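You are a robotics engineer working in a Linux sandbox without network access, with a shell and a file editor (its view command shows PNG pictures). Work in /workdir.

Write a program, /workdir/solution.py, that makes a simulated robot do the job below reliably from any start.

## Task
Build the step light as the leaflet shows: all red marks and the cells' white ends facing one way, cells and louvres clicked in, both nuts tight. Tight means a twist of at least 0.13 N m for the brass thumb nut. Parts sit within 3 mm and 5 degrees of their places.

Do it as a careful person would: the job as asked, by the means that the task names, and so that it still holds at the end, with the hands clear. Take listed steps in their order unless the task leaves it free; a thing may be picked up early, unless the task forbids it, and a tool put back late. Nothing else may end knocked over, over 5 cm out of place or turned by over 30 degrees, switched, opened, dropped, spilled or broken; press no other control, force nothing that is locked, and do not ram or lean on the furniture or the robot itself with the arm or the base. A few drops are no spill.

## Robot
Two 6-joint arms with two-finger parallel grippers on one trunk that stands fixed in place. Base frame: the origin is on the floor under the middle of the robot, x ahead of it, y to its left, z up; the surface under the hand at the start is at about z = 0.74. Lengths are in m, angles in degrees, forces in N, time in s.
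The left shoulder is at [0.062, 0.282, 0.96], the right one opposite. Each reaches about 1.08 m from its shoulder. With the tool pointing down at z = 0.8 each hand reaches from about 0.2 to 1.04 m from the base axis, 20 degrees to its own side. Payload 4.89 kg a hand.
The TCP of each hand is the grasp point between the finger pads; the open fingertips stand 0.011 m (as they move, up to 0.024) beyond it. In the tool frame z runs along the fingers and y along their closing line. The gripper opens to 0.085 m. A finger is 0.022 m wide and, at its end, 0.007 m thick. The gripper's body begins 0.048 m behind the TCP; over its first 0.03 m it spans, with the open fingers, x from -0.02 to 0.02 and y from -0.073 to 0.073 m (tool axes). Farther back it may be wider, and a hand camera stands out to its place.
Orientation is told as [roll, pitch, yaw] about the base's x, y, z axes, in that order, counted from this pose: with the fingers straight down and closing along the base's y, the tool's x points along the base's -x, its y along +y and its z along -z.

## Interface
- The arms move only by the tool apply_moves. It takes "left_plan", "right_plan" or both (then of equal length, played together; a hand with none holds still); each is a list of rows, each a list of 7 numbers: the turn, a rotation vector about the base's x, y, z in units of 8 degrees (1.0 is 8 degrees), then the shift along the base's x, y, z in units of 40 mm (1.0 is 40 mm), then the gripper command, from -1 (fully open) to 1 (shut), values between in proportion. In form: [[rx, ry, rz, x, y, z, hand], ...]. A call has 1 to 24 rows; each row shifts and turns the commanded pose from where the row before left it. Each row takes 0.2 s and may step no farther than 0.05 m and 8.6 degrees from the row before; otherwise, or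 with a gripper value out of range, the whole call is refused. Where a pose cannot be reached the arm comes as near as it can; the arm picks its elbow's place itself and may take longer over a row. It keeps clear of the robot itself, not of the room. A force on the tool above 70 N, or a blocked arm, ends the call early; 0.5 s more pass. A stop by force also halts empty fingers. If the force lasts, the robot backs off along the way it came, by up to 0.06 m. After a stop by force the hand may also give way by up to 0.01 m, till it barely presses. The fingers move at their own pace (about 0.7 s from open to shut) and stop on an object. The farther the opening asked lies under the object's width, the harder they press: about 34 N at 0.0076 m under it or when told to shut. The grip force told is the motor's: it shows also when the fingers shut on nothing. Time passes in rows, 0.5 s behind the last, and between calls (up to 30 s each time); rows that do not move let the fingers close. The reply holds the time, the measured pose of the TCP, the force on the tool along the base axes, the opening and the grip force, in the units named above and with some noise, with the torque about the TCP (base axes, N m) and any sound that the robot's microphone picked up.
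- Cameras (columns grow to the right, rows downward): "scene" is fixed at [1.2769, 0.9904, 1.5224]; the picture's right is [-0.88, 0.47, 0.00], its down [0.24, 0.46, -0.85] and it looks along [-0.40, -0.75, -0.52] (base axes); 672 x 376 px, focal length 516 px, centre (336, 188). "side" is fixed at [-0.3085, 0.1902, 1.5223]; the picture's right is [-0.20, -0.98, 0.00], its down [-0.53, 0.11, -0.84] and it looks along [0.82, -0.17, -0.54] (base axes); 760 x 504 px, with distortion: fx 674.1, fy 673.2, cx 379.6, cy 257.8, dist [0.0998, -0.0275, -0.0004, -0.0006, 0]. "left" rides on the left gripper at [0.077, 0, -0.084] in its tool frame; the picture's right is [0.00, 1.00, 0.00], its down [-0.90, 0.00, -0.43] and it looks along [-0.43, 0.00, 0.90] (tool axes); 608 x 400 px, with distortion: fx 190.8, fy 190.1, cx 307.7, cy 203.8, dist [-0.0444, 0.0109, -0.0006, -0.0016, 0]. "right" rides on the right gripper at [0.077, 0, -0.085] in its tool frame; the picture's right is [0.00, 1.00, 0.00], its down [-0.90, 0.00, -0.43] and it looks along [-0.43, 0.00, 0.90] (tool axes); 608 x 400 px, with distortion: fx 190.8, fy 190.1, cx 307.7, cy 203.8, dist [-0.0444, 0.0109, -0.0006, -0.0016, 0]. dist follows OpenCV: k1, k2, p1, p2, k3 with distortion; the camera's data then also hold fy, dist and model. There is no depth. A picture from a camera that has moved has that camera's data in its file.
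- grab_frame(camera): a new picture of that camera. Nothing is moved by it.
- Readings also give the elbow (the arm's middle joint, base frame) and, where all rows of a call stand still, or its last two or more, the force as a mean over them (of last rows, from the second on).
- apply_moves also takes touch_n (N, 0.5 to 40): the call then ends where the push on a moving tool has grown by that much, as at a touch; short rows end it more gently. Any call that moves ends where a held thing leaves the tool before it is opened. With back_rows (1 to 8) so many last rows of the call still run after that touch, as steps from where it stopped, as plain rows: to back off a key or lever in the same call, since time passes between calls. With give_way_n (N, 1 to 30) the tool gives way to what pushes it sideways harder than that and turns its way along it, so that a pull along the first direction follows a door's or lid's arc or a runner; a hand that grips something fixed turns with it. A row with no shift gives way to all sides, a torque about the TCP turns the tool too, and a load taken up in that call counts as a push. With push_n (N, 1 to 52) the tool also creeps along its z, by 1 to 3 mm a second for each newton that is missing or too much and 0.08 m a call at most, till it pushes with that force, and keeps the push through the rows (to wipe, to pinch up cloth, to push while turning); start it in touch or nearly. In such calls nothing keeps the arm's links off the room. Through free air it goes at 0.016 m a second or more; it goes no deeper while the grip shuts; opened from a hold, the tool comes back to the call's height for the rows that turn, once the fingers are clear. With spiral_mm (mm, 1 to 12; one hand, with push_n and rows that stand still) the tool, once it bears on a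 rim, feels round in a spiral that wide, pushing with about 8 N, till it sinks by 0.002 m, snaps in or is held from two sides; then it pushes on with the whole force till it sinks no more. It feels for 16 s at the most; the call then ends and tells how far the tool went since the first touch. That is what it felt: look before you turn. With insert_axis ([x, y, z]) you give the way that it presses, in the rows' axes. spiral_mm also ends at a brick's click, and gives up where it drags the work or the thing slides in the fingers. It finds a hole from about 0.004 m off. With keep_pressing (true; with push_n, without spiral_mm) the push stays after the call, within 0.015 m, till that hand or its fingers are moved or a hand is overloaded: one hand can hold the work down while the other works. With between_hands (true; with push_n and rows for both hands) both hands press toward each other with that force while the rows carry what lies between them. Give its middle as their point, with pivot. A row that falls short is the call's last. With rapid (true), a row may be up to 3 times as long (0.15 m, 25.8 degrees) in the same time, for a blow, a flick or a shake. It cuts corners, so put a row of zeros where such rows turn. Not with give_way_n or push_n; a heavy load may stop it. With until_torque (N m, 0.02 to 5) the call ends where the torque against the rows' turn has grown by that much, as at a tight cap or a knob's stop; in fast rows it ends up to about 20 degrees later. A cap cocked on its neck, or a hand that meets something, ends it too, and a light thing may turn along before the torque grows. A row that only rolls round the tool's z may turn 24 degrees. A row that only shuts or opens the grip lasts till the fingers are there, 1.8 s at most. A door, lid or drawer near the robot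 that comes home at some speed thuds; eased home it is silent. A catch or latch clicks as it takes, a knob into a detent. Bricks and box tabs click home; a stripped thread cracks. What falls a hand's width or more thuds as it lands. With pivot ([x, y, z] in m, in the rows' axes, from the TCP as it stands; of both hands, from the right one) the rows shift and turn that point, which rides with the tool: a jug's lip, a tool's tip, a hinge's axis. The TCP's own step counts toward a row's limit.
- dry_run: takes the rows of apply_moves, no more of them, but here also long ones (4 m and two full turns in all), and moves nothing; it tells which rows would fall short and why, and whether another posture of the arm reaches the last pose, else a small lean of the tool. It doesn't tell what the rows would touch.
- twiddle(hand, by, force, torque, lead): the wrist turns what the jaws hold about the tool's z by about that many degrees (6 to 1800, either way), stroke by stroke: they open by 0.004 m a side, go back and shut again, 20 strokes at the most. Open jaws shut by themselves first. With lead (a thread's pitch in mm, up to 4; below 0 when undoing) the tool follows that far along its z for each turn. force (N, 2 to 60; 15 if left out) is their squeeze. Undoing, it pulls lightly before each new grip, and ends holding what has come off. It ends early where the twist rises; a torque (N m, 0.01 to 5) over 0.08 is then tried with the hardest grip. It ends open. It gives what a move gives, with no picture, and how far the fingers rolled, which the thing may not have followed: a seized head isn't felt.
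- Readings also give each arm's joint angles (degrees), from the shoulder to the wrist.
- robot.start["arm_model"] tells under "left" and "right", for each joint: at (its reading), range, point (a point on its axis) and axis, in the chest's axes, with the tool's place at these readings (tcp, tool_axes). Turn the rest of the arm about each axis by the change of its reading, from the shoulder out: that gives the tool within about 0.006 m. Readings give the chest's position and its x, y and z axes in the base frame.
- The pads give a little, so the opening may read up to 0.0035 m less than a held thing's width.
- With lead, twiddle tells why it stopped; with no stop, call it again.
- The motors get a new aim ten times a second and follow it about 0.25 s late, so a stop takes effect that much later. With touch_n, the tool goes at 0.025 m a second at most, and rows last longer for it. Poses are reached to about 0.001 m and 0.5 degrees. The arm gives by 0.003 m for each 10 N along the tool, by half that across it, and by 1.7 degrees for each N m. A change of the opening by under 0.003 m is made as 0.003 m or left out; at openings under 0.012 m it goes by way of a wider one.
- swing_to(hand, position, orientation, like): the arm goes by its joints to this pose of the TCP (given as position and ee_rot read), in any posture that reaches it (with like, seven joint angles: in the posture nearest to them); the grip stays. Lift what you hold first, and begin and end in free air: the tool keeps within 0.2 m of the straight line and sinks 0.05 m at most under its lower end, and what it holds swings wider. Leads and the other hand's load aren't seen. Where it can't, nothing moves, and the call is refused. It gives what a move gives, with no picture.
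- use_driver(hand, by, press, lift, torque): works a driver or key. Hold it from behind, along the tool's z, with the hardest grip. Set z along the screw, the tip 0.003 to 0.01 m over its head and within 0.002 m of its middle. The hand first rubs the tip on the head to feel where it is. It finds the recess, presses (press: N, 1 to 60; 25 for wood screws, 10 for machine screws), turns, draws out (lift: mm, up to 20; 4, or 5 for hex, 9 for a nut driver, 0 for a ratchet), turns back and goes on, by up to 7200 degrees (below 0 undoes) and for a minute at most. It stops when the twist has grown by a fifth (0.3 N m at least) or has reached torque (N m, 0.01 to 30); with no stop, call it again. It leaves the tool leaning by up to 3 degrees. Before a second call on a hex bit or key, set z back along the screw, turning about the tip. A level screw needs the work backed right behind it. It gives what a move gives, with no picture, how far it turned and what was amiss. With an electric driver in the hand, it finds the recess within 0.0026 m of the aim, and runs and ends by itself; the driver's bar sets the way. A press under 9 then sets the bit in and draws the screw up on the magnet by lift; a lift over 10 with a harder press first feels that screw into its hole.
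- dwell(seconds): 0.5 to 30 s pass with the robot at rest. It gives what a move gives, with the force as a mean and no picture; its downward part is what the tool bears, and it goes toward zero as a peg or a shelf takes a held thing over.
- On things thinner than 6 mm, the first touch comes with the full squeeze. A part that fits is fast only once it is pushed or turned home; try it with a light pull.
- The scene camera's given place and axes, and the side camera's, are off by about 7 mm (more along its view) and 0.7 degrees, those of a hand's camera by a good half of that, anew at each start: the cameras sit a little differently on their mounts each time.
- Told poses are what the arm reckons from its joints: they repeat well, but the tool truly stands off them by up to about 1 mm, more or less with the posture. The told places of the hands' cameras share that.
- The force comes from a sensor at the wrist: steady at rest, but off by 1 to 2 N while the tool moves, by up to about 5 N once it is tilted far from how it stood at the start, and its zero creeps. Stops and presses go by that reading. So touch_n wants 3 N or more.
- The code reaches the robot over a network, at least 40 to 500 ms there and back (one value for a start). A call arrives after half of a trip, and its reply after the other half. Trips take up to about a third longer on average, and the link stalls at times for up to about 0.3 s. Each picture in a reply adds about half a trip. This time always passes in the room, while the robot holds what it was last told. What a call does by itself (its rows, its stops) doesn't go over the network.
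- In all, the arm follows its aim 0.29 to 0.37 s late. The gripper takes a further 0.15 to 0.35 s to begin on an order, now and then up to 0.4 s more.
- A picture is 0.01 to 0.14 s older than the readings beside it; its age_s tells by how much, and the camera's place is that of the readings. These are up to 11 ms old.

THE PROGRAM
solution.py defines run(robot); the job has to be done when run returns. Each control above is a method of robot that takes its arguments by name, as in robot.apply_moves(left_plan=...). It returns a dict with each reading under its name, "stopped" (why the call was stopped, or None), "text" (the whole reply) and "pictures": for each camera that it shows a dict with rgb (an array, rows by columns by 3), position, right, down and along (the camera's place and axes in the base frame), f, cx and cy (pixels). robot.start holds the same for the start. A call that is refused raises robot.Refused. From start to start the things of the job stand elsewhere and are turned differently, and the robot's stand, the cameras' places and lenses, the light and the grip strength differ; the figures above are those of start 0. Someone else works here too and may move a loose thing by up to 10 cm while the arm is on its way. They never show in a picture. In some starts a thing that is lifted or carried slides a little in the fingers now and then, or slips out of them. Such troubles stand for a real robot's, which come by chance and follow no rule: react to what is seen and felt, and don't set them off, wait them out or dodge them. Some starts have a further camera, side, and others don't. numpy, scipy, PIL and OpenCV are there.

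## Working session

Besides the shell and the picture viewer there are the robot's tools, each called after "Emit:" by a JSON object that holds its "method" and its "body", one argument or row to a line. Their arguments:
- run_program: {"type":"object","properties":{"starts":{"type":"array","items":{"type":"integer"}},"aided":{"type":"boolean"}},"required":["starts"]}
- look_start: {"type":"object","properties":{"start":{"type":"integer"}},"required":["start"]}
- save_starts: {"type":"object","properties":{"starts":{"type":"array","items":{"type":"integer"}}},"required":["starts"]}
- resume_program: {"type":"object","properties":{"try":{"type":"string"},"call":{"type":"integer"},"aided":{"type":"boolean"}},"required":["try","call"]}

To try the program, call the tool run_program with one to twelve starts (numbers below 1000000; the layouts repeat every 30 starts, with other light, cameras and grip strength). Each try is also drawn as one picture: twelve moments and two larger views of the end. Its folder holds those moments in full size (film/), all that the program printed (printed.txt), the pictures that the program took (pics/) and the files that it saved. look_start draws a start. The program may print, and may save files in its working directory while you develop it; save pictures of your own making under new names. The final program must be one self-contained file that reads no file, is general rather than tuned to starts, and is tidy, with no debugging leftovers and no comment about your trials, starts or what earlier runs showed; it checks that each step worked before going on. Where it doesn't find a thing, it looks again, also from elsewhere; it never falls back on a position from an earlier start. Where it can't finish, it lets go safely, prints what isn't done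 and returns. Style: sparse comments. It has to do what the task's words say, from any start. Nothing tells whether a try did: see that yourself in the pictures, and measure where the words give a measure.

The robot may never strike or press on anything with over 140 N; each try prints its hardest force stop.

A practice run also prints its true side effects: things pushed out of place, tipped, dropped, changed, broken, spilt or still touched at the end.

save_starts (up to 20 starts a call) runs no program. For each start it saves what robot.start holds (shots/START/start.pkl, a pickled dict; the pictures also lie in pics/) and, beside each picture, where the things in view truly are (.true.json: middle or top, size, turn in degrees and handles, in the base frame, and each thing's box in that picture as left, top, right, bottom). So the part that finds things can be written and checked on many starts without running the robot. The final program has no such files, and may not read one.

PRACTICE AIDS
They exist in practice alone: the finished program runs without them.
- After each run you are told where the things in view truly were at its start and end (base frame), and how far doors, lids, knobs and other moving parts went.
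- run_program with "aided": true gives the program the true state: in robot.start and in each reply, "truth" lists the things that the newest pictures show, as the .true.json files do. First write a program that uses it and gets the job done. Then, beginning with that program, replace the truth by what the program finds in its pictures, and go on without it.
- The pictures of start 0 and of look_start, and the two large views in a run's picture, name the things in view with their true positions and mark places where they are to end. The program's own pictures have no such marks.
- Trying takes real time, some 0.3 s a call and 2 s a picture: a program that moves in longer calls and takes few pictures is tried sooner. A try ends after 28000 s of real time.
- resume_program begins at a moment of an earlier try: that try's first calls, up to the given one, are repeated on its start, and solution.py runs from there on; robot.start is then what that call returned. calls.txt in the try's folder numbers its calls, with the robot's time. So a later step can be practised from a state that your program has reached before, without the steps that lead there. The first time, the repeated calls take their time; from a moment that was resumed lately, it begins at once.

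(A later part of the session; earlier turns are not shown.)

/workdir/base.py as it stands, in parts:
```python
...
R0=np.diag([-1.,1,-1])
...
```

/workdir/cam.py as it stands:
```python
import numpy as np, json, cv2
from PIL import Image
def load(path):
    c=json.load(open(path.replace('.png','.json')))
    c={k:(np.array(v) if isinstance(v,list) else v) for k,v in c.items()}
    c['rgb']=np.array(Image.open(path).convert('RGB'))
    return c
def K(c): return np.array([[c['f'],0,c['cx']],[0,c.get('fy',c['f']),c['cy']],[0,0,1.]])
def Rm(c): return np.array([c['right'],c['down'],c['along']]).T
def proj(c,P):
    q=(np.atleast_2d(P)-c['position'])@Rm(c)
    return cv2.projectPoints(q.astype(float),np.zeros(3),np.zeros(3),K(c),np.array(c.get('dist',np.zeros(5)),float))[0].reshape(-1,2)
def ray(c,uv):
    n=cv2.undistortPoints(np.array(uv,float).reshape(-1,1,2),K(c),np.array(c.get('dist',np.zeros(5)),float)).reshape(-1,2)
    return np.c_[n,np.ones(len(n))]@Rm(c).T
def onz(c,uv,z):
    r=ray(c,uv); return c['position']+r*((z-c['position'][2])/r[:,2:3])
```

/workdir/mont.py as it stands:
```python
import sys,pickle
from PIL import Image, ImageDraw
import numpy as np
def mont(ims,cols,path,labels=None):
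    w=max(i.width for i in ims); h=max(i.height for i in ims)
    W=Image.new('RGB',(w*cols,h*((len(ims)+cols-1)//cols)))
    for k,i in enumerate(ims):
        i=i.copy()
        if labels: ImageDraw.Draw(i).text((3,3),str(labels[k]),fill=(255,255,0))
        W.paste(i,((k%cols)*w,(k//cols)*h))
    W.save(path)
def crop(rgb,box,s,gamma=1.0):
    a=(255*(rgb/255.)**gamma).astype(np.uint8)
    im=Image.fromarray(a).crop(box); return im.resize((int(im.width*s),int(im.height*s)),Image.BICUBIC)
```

View /workdir/tmp/a.png

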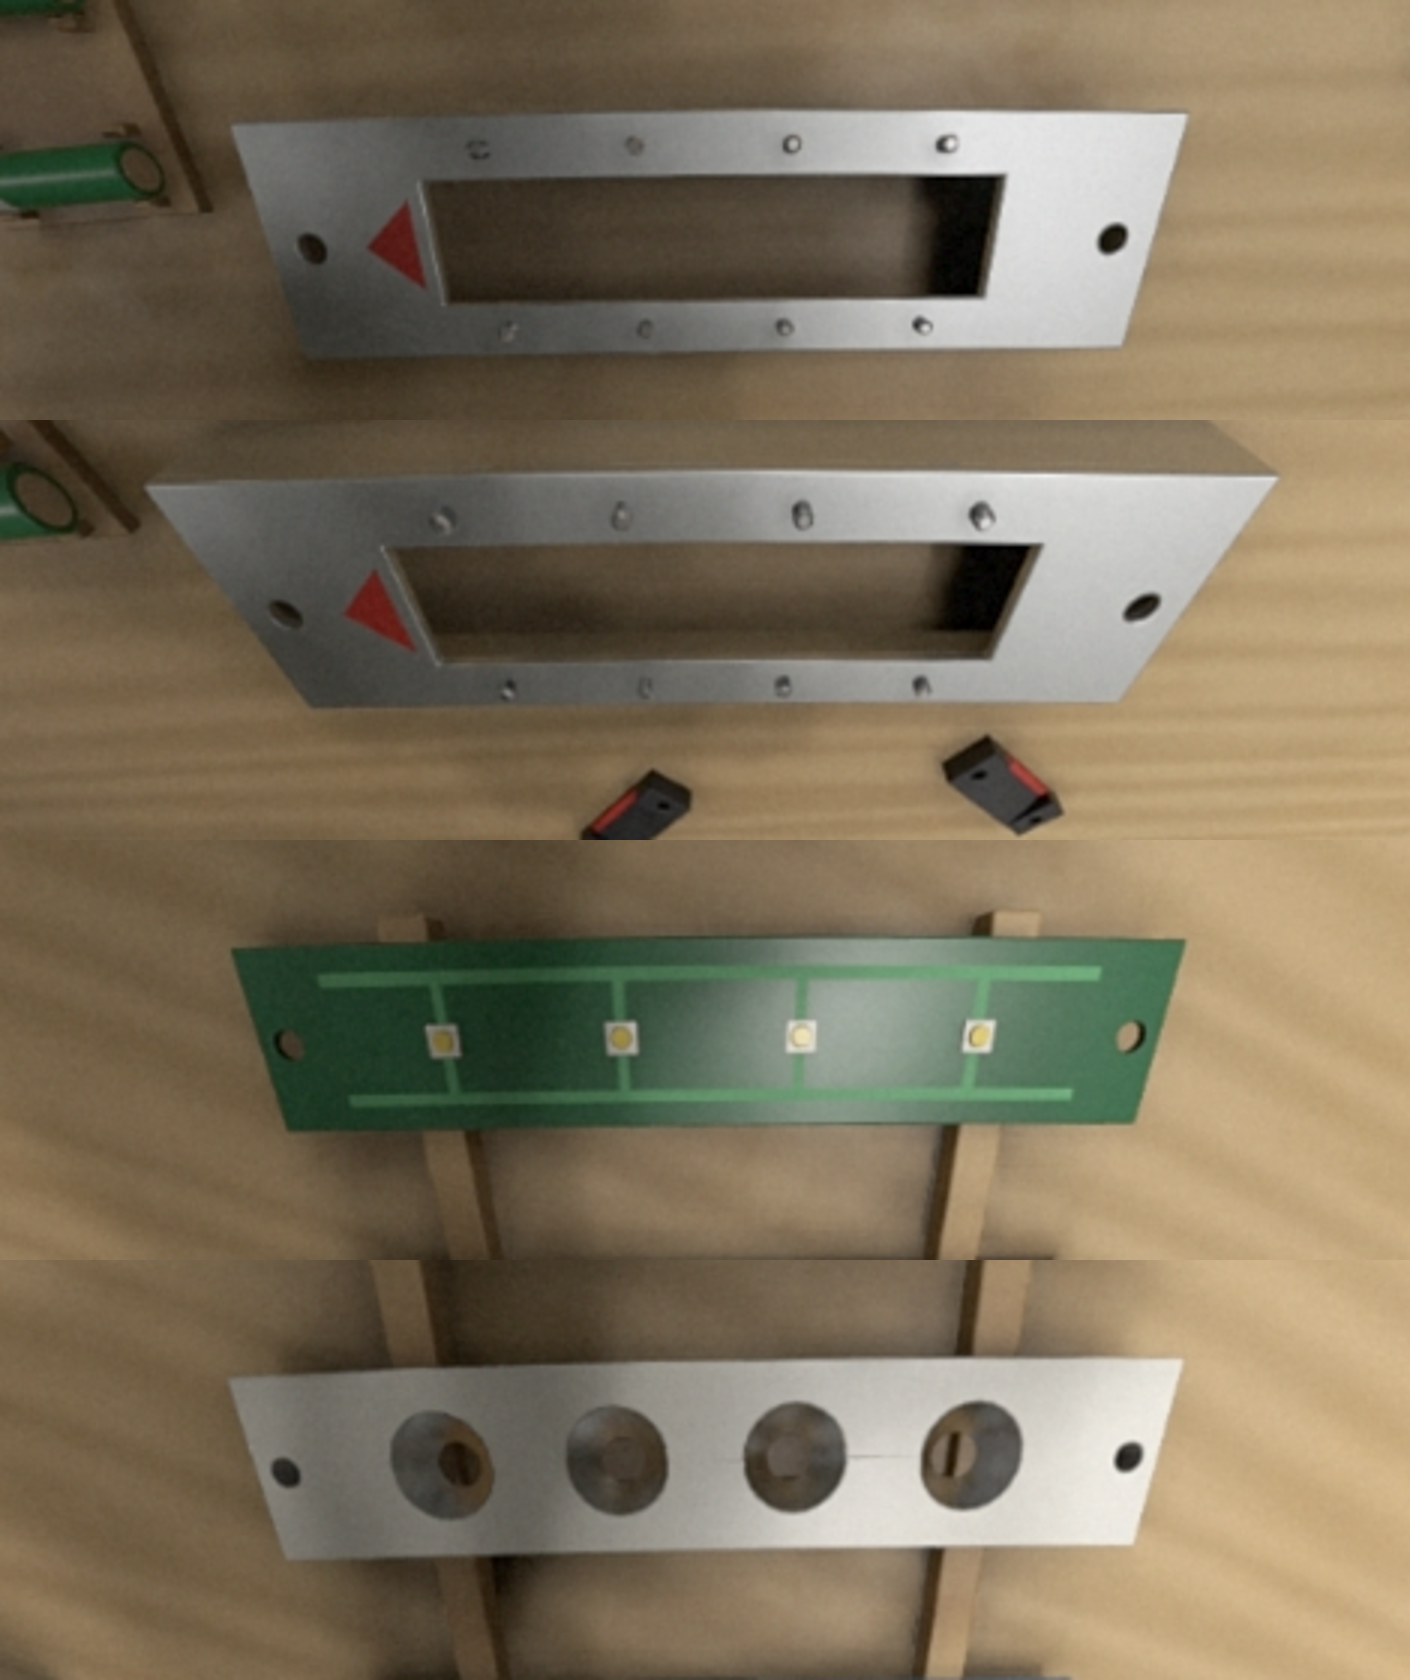

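View /workdir/tmp/b.png

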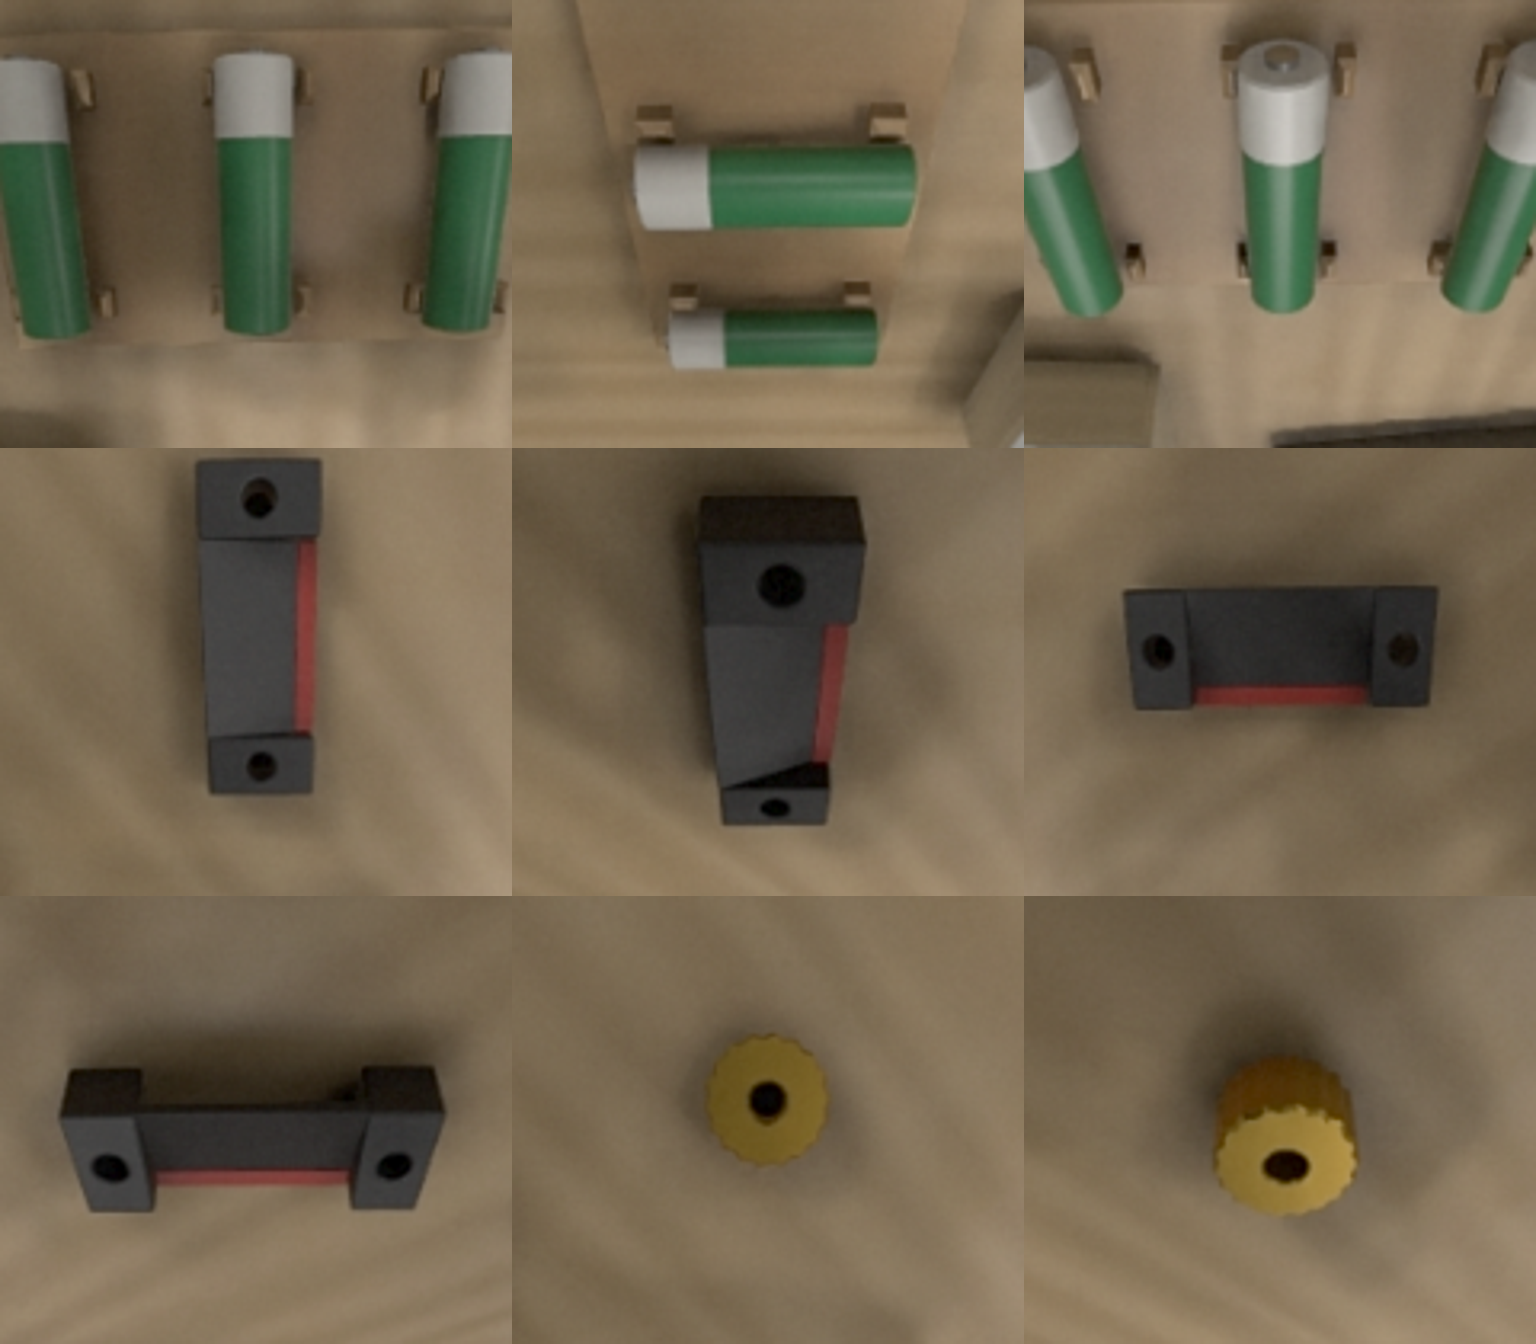

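View /workdir/tmp/c.png

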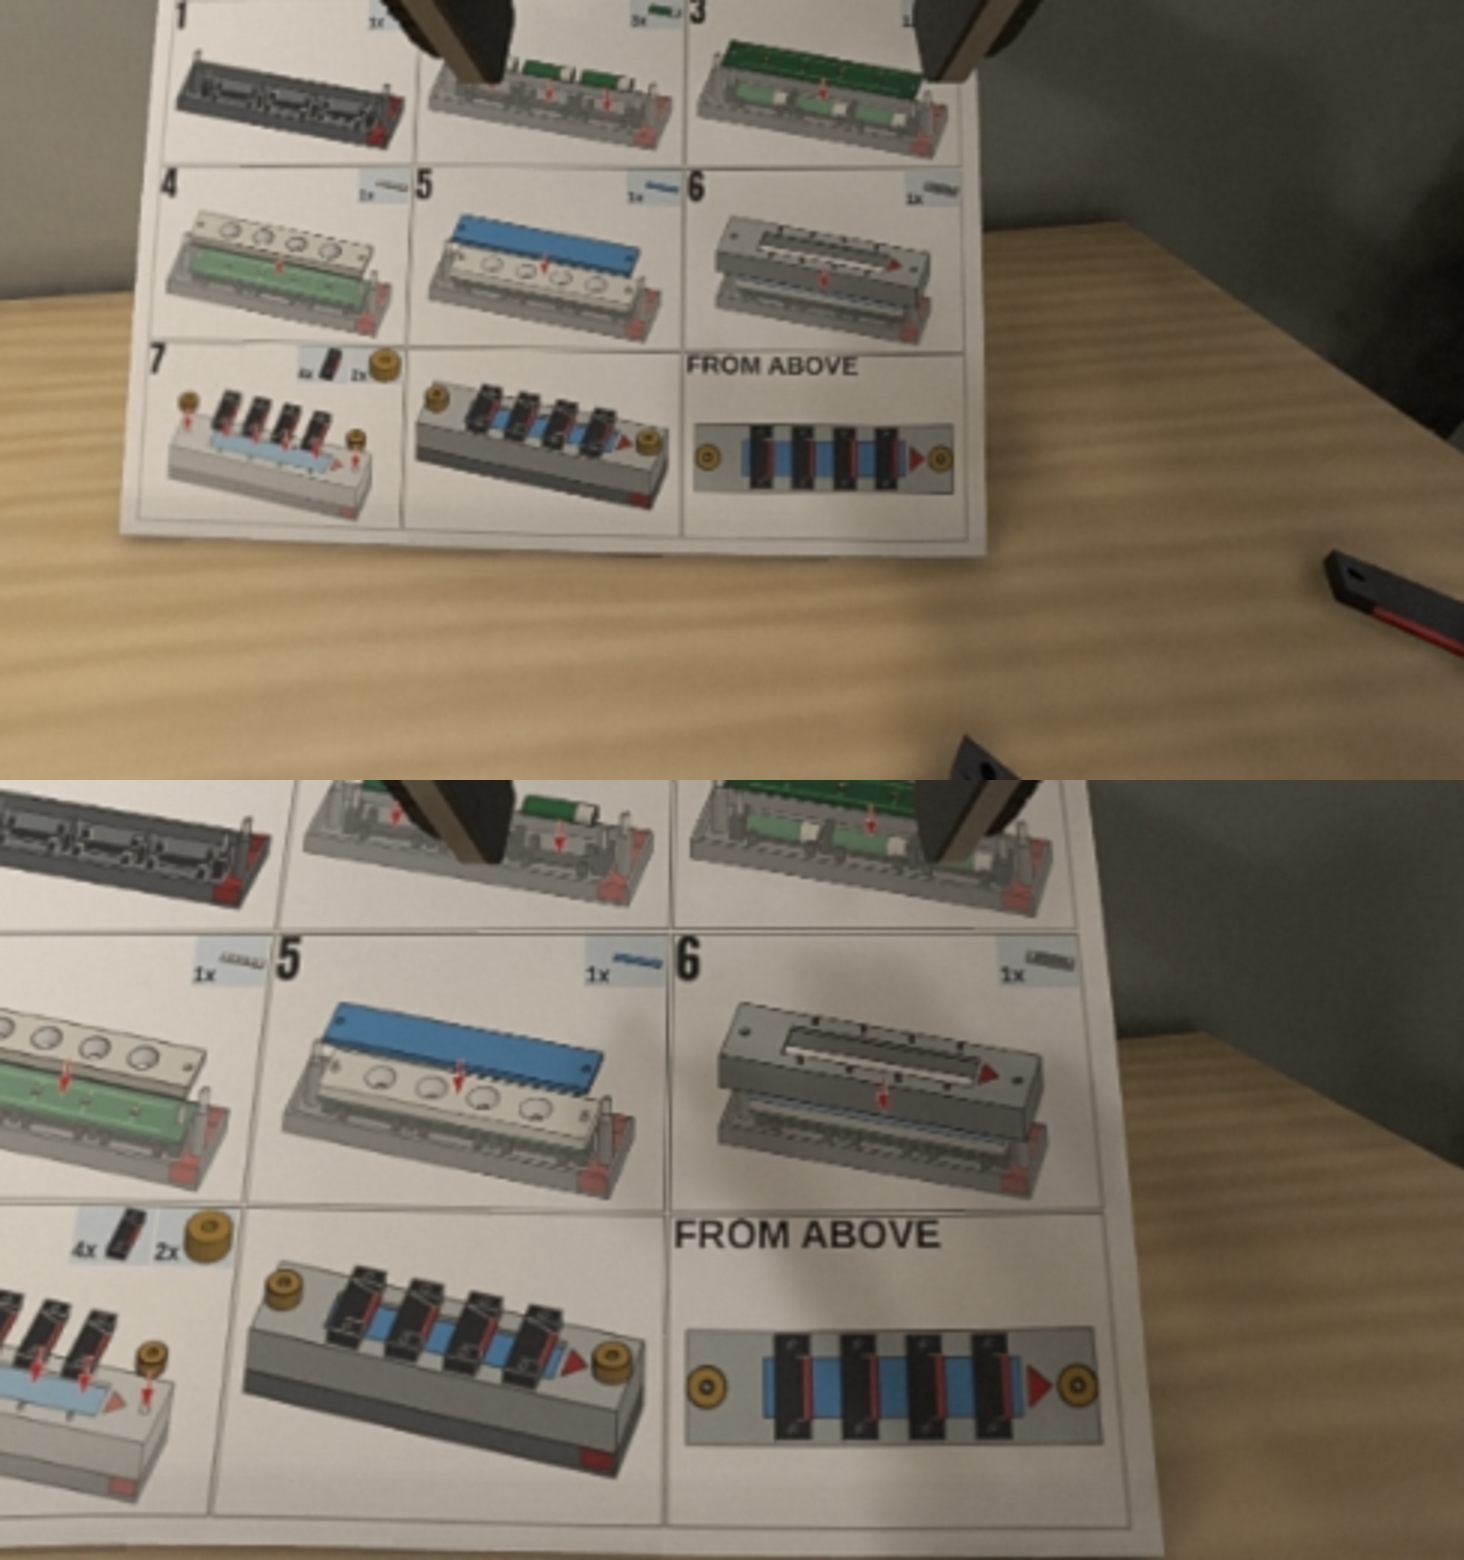

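```bash
cd /workdir
cat > geo.py <<'E'
import numpy as np, cv2, pickle
from scipy.spatial.transform import Rotation as Rot
from scipy.optimize import least_squares
from scipy.ndimage import map_coordinates
from PIL import Image, ImageDraw
class Shot:
    def __init__(s,pic,hand):
        s.hand=hand; s.rgb=pic['rgb']; s.img=pic['rgb'].astype(np.float32)
        s.p0=np.array(pic['position'],float); R=np.array([pic['right'],pic['down'],pic['along']],float).T
        u,_,v=np.linalg.svd(R); s.R0=u@v
        s.f=np.array([pic['f'],pic.get('fy',pic['f'])]); s.c=np.array([pic['cx'],pic['cy']])-0.5; s.d=np.array(pic.get('dist',np.zeros(5)),float)
    def pose(s,cal):
        return s.p0+s.R0@cal[:3], s.R0@Rot.from_rotvec(cal[3:6]).as_matrix()
    def proj(s,P,cal):
        p,R=s.pose(cal); q=(np.atleast_2d(P)-p)@R
        x,y=q[:,0]/q[:,2],q[:,1]/q[:,2]; r2=x*x+y*y; k1,k2,p1,p2,k3=s.d
        g=1+r2*(k1+r2*(k2+r2*k3))
        return np.c_[x*g+2*p1*x*y+p2*(r2+2*x*x),y*g+p1*(r2+2*y*y)+2*p2*x*y]*s.f+s.c
    def ray(s,uv,cal):
        p,R=s.pose(cal)
        K=np.array([[s.f[0],0,s.c[0]],[0,s.f[1],s.c[1]],[0,0,1]])
        n=cv2.undistortPointsIter(np.array(uv,float).reshape(-1,1,2),K,s.d,None,None,(cv2.TERM_CRITERIA_COUNT,30,0)).reshape(-1,2)
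        r=np.c_[n,np.ones(len(n))]@R.T
        return p,r/np.linalg.norm(r,axis=1,keepdims=True)
    def ortho(s,cal,o,ex,ey,xr,yr,res):
        X,Y=np.meshgrid(np.arange(xr[0],xr[1],res),np.arange(yr[1],yr[0],-res))
        P=o+X.reshape(-1,1)*ex+Y.reshape(-1,1)*ey
        uv=s.proj(P,cal).astype(np.float32).reshape(*X.shape,2)
        return cv2.remap(s.rgb,uv[...,0],uv[...,1],cv2.INTER_CUBIC)
def Rz(a): c,s=np.cos(a),np.sin(a); return np.array([[c,-s,0],[s,c,0],[0,0,1.]])
def seg(a,b,n):
    a,b=np.array(a,float),np.array(b,float); t=(np.arange(n)+0.5)/n
    return np.c_[a+t[:,None]*(b-a),np.tile((b-a)/np.linalg.norm(b-a),(n,1))]
def rect(x0,x1,y0,y1,z,nx,ny):
    return np.r_[seg([x0,y0,z],[x1,y0,z],nx),seg([x1,y0,z],[x1,y1,z],ny),seg([x1,y1,z],[x0,y1,z],nx),seg([x0,y1,z],[x0,y0,z],ny)]
def circ(x,y,z,r,n):
    a=np.arange(n)*2*np.pi/n
    return np.c_[x+r*np.cos(a),y+r*np.sin(a),np.full(n,z),-np.sin(a),np.cos(a),np.zeros(n)]
def search(s,uv,n,rad,minc=6):
    t=np.c_[-n[:,1],n[:,0]]; o=np.arange(-rad-1,rad+1.01,0.25)
    prof=0
    for k in(-1,0,1):
        q=(uv[:,None]+o[None,:,None]*n[:,None]+k*t[:,None]).astype(np.float32)
        prof=prof+cv2.remap(s.img,q[...,0],q[...,1],cv2.INTER_CUBIC)/3
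    g=np.linalg.norm(prof[:,6:]-prof[:,:-6],axis=2); o=o[3:-3]
    w=g*np.exp(-0.5*(o/rad)**2)
    pk=(g[:,1:-1]>=g[:,:-2])&(g[:,1:-1]>g[:,2:])
    i=np.argmax(w[:,1:-1]*pk,1)+1; j=np.arange(len(uv))
    a,b,c=g[j,i-1],g[j,i],g[j,i+1]
    off=o[i]+0.25*np.clip(0.5*(a-c)/np.minimum(a-2*b+c,-1e-6),-1,1)
    ok=pk.any(1)&(b>minc)&(uv[:,0]>3)&(uv[:,0]<604)&(uv[:,1]>3)&(uv[:,1]<232)
    return uv+off[:,None]*n,ok
def bundle(par,free,items,rads=(6,4,3,2,1.5,1.5),verbose=True):
    """items: list of (shot, fn(par)->Nx6 world edge samples, mm based params)"""
    def cal(p,h): return np.array([p[h+k] for k in ('tx','ty','tz','rx','ry','rz')])*1e-3
    for rad in rads:
        obs=[]
        for s,fn in items:
            E=fn(par); c=cal(par,s.hand); uv=s.proj(E[:,:3],c); t=s.proj(E[:,:3]+1e-4*E[:,3:],c)-uv
            t/=np.linalg.norm(t,axis=1,keepdims=True); n=np.c_[-t[:,1],t[:,0]]
            q,ok=search(s,uv,n,rad); obs.append((q,n,ok))
        def res(x):
            p=dict(par); p.update(zip(free,x))
            return np.concatenate([((s.proj(fn(p)[:,:3],cal(p,s.hand))-q)*n).sum(1)[ok] for (s,fn),(q,n,ok) in zip(items,obs)])
        r=least_squares(res,[par[k] for k in free],loss='cauchy',f_scale=rad/5,max_nfev=8,diff_step=None,x_scale='jac')
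        par.update(zip(free,r.x))
    if verbose:
        sd=np.sqrt(np.diag(np.linalg.pinv(r.jac.T@r.jac)))*0.3
        print('med',np.median(abs(r.fun)),len(r.fun)); print(', '.join(f'{k}={par[k]:.2f}({e:.2f})' for k,e in zip(free,sd)))
    return par
def cal(p,h): return np.array([p[h+k] for k in ('tx','ty','tz','rx','ry','rz')])*1e-3
def place(E,p,n):
    R=Rz(np.radians(p[n+'a'])); o=np.array([p[n+'x'],p[n+'y'],p['z']])
    return np.c_[(E[:,:3]@R.T+o)*1e-3,E[:,3:]@R.T]
def over(s,E,c,box,sc,gamma=0.7):
    a=(255*(s.rgb/255.)**gamma).astype(np.uint8); im=Image.fromarray(a).crop(box); im=im.resize((int(im.width*sc),int(im.height*sc)),Image.BICUBIC)
    d=ImageDraw.Draw(im)
    for u,v in (s.proj(E[:,:3],c)+0.5-box[:2])*sc: d.ellipse([u-1,v-1,u+1,v+1],fill=(0,255,255))
    return im
E
cat > m1.py <<'E'
from geo import *
from mont import mont
L=pickle.load(open('runs/004_start0/log.pkl','rb'))
S=[Shot(l['pic'],l['hand']) for l in L]
par=dict(z=740,hx=642,hy=77,ha=141,cx=804,cy=-20,ca=-140,bx=837,by=296,ba=-116,rx=902,ry=265,ra=-116,hrim=14,ctop=31,
  wx0=-73,wx1=68,wy=15.5,chx=102,chr=3.5,phx=86,phr=3,rhx=86,rhr=3,btop=12,rtop=20,wall=3,e=0)
for h in('left','right'):
    for k in ('tx','ty','tz','rx','ry','rz'): par[h+k]=0.
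def hous(p): return place(rect(-112-p['e'],112+p['e'],-29-p['e'],29+p['e'],p['hrim'],50,14),p,'h')
def cov(p): return place(rect(-112-p['e'],112+p['e'],-29-p['e'],29+p['e'],p['ctop'],50,14),p,'c')
def brd(p): return place(rect(-93-p['e'],93+p['e'],-18-p['e'],18+p['e'],p['btop'],50,10),p,'b')
def ref(p): return place(rect(-93-p['e'],93+p['e'],-18-p['e'],18+p['e'],p['rtop'],50,10),p,'r')
items=[(S[i],hous) for i in range(10)]+[(S[i],cov) for i in range(10,14)]+[(S[i],brd) for i in(14,17,18)]+[(S[i],ref) for i in(15,17,18)]
free=['left'+k for k in ('tx','ty','tz','rx','ry','rz')]+'z hx hy ha cx cy ca bx by ba rx ry ra hrim ctop btop'.split()
bundle(par,free,items,rads=(10,8,6,4,3,2,1.5,1.5))
pickle.dump(par,open('tmp/par.pkl','wb'))
mont([over(items[i][0],items[i][1](par),cal(par,'left'),(60,20,548,240),1.5) for i in (0,4,7,9,10,13,14,19)],2,'tmp/a.png')
E
time python3 m1.py
```

```text
med 0.2300398137165558 2203
lefttx=2.50(0.10), leftty=-0.76(0.12), lefttz=-1.58(0.05), leftrx=-0.83(0.62), leftry=-4.94(0.47), leftrz=8.17(0.32), z=741.26(0.08), hx=640.55(0.04), hy=79.25(0.03), ha=141.34(0.02), cx=802.82(0.06), cy=-16.80(0.06), ca=-139.97(0.02), bx=834.94(0.05), by=300.38(0.08), ba=-115.66(0.03), rx=900.35(0.06), ry=269.26(0.09), ra=-115.65(0.03), hrim=10.52(0.09), ctop=28.68(0.09), btop=12.56(0.09)
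real	0m6.336s
user	0m9.801s
sys	0m0.307s
```

View /workdir/tmp/a.png

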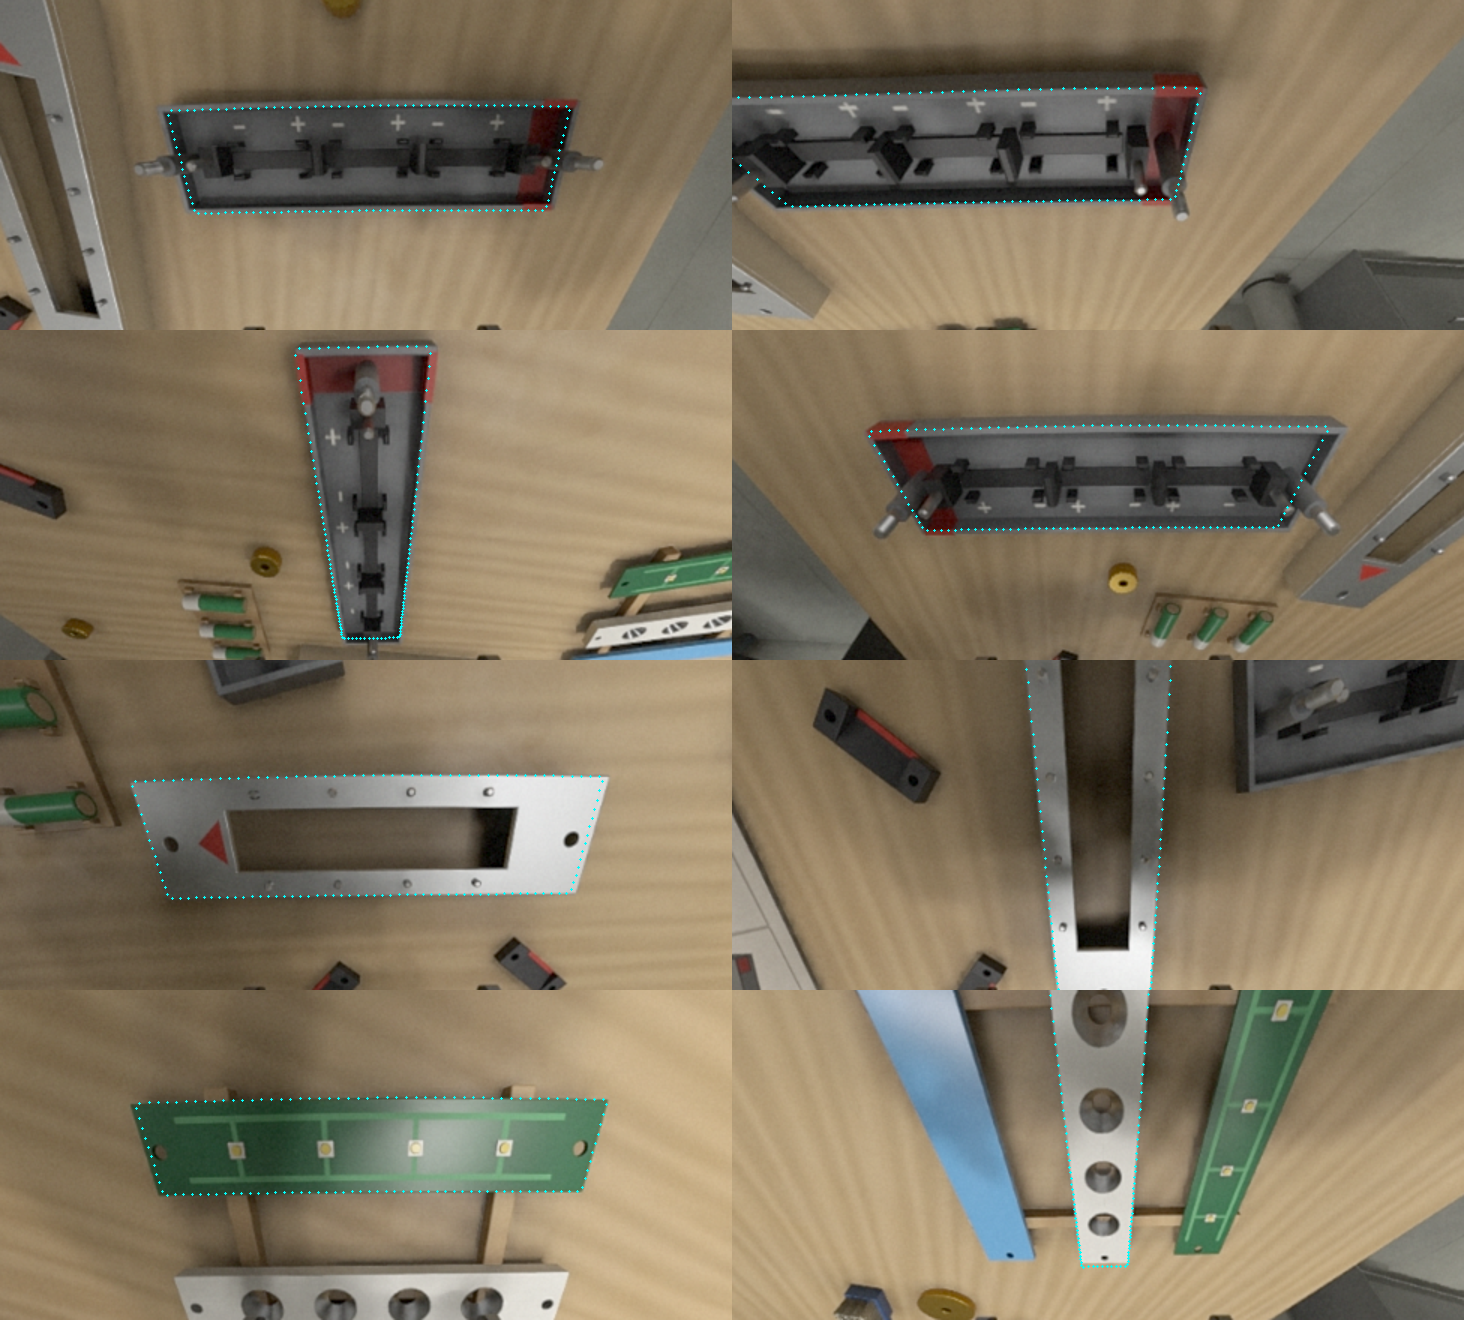

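```bash
cd /workdir; python3 - <<'E'
import re
s=open('geo.py').read()
s=s.replace("def search(s,uv,n,rad,minc=6):","def search(s,uv,n,rad,minc=6,probe=None):")
s=s.replace("""    w=g*np.exp(-0.5*(o/rad)**2)
""","""    w=g if probe is None else (prof[:,6:]-prof[:,:-6])@np.array(probe,float)
    w=w*np.exp(-0.5*(o/rad)**2)
""")
s=s.replace("ok=pk.any(1)&(b>minc)","ok=pk.any(1)&(b>minc)&(w[j,i]>3)")
s=s.replace("""        for s,fn in items:
            E=fn(par);""","""        for s,fn,pr in items:
            E=fn(par,s);""")
s=s.replace("n=np.c_[-t[:,1],t[:,0]]\n            q,ok=search(s,uv,n,rad)","n=np.c_[-t[:,1],t[:,0]]\n            q,ok=search(s,uv,n,rad,probe=pr)")
s=s.replace("fn(p)[:,:3]","fn(p,s)[:,:3]").replace("for (s,fn),(q","for (s,fn,pr),(q")
s+='''
def sil(p,n,s,a,b,z0,z1,nx,ny):
    c=(s.p0*1e3-[p[n+'x'],p[n+'y'],p['z']])@Rz(np.radians(p[n+'a']))
    z=lambda v: z0 if v else z1
    return np.r_[seg([-a,-b,z(c[1]<-b-3)],[a,-b,z(c[1]<-b-3)],nx),seg([a,-b,z(c[0]>a+3)],[a,b,z(c[0]>a+3)],ny),seg([a,b,z(c[1]>b+3)],[-a,b,z(c[1]>b+3)],nx),seg([-a,b,z(c[0]<-a-3)],[-a,-b,z(c[0]<-a-3)],ny)]
'''
open('geo.py','w').write(s)
E
cat > m1.py <<'E'
from geo import *
from mont import mont
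L=pickle.load(open('runs/004_start0/log.pkl','rb'))
S=[Shot(l['pic'],l['hand']) for l in L]
par=dict(z=740,hx=642,hy=77,ha=141,cx=804,cy=-20,ca=-140,bx=837,by=296,ba=-116,rx=902,ry=265,ra=-116,hrim=14,ctop=30,
  btop=12.5,rtop=20,e=0,ec=0,eb=0,er=0)
for h in('left','right'):
    for k in ('tx','ty','tz','rx','ry','rz'): par[h+k]=0.
def hous(p,s): return place(sil(p,'h',s,112+p['e'],29+p['e'],0,p['hrim'],50,20),p,'h')
def cov(p,s): return place(rect(-112-p['ec'],112+p['ec'],-29-p['ec'],29+p['ec'],p['ctop'],50,20),p,'c')
def brd(p,s): return place(sil(p,'b',s,93+p['eb'],18+p['eb'],10,p['btop'],50,14),p,'b')
def ref(p,s): return place(rect(-93-p['er'],93+p['er'],-18-p['er'],18+p['er'],p['rtop'],50,14),p,'r')
W=(1,0,-1)
items=[(S[i],hous,W) for i in range(10)]+[(S[i],cov,W) for i in range(10,14)]+[(S[i],brd,(1,-1,0)) for i in(14,17,18)]+[(S[i],ref,(0,0,-1)) for i in(15,17,18)]
free=['left'+k for k in ('tx','ty','tz','rx','ry','rz')]+'z hx hy ha cx cy ca bx by ba rx ry ra hrim ctop btop'.split()
bundle(par,free,items,rads=(12,10,8,6,4,3,2,1.5,1.5))
bundle(par,free+['e','ec','eb','er','rtop'],items,rads=(2,1.5,1.5))
pickle.dump(par,open('tmp/par.pkl','wb'))
mont([over(items[i][0],items[i][1](par,items[i][0]),cal(par,'left'),(60,20,548,240),1.5) for i in (0,4,7,9)],2,'tmp/a.png')
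E
time python3 m1.py
```

```text
med 0.228325927325282 2347
lefttx=0.52(0.07), leftty=0.24(0.09), lefttz=0.81(0.05), leftrx=0.09(0.54), leftry=-3.59(0.34), leftrz=7.71(0.25), z=740.99(0.05), hx=641.76(0.03), hy=78.04(0.03), ha=141.38(0.02), cx=803.51(0.03), cy=-18.79(0.03), ca=-139.96(0.02), bx=835.73(0.04), by=297.13(0.06), ba=-115.59(0.03), rx=900.77(0.03), ry=266.00(0.04), ra=-115.59(0.03), hrim=17.50(0.05), ctop=29.31(0.05), btop=12.59(0.06)
med 0.20035197730575433 2338
lefttx=0.21(0.08), leftty=0.72(0.09), lefttz=1.63(0.07), leftrx=4.52(0.59), leftry=-2.36(0.36), leftrz=8.19(0.25), z=741.58(0.09), hx=641.75(0.03), hy=78.03(0.02), ha=141.40(0.02), cx=803.28(0.04), cy=-18.68(0.04), ca=-139.90(0.02), bx=835.86(0.04), by=296.93(0.06), ba=-115.56(0.03), rx=900.93(0.03), ry=265.90(0.05), ra=-115.60(0.03), hrim=16.85(0.12), ctop=28.93(0.11), btop=11.48(0.14), e=-0.18(0.02), ec=-0.55(0.03), eb=0.14(0.04), er=-0.06(0.02), rtop=18.84(0.11)
real	0m6.345s
user	0m10.710s
sys	0m0.215s
```

View /workdir/tmp/a.png

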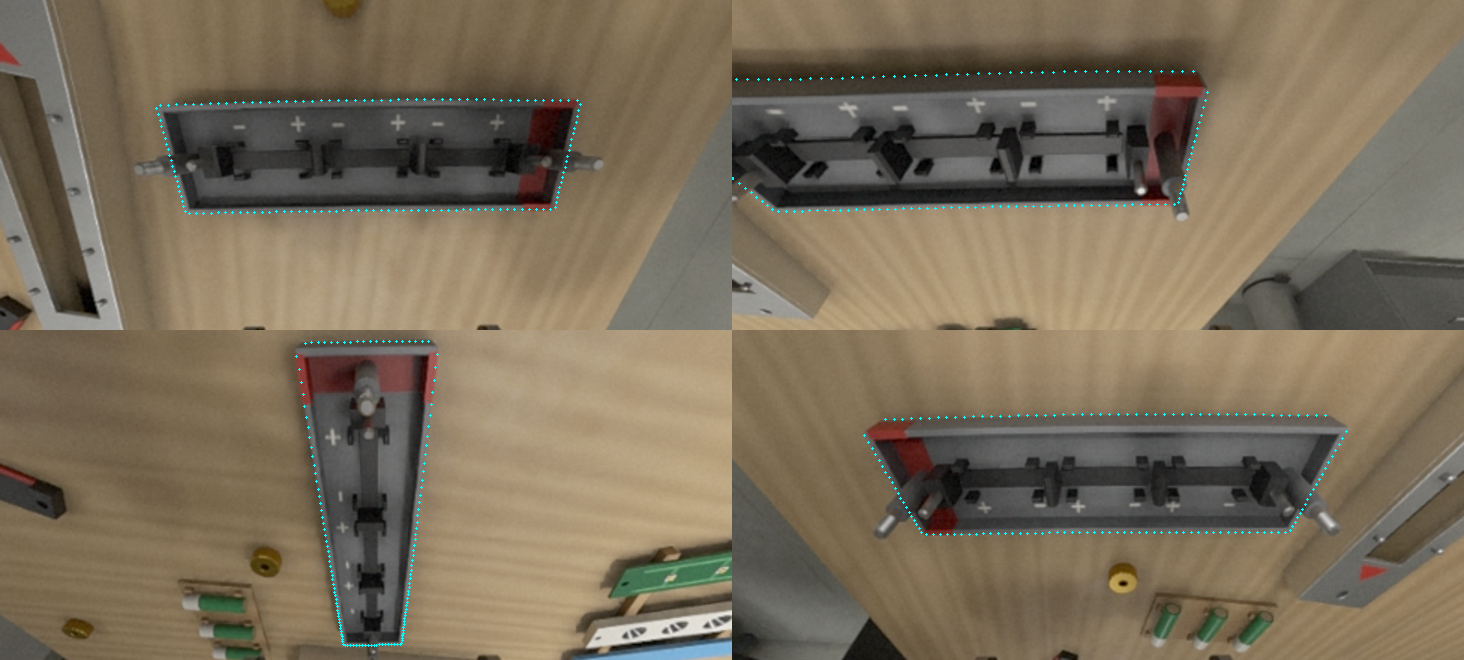

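```bash
cd /workdir; cat > m2.py <<'E'
from geo import *
from mont import mont
L=pickle.load(open('runs/004_start0/log.pkl','rb'))
S=[Shot(l['pic'],l['hand']) for l in L]
par=pickle.load(open('tmp/par.pkl','rb'))
def view(i,n,plane,lev,xr,yr,sc=10,step=5,gamma=0.65):
    R=Rz(np.radians(par[n+'a'])); o=np.array([par[n+'x'],par[n+'y'],par['z']])
    ex,ey,en={'xy':(0,1,2),'xz':(0,2,1),'yz':(1,2,0)}[plane]
    a=S[i].ortho(cal(par,S[i].hand),(o+R[:,en]*lev)*1e-3,R[:,ex]*1e-3,R[:,ey]*1e-3,xr,yr,1/sc)
    im=Image.fromarray((255*(a/255.)**gamma).astype(np.uint8)); d=ImageDraw.Draw(im,'RGBA')
    for x in range(int(np.ceil(xr[0]/step))*step,int(xr[1])+1,step):
        u=(x-xr[0])*sc; d.line([u,0,u,im.height],fill=(0,255,255,50)); d.text((u+1,im.height-11),str(x),fill=(255,255,0))
    for y in range(int(np.ceil(yr[0]/step))*step,int(yr[1])+1,step):
        v=(yr[1]-y)*sc; d.line([0,v,im.width,v],fill=(0,255,255,50)); d.text((1,v-10),str(y),fill=(255,255,0))
    return im
if __name__=='__main__':
    mont([view(4,'h','xz',0,(60,120),(0,64),8),view(5,'h','xz',0,(-120,-60),(0,64),8),view(9,'h','xz',0,(60,120),(0,64),8)],3,'tmp/a.png')
    mont([view(0,'h','xy',3,(-115,115),(-32,32),6.5),view(10,'c','xy',28.9,(-115,115),(-32,32),6.5),view(14,'b','xy',11.5,(-115,115),(-32,32),6.5)],1,'tmp/b.png')
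E
python3 m2.py
```

```text
(no output)
```

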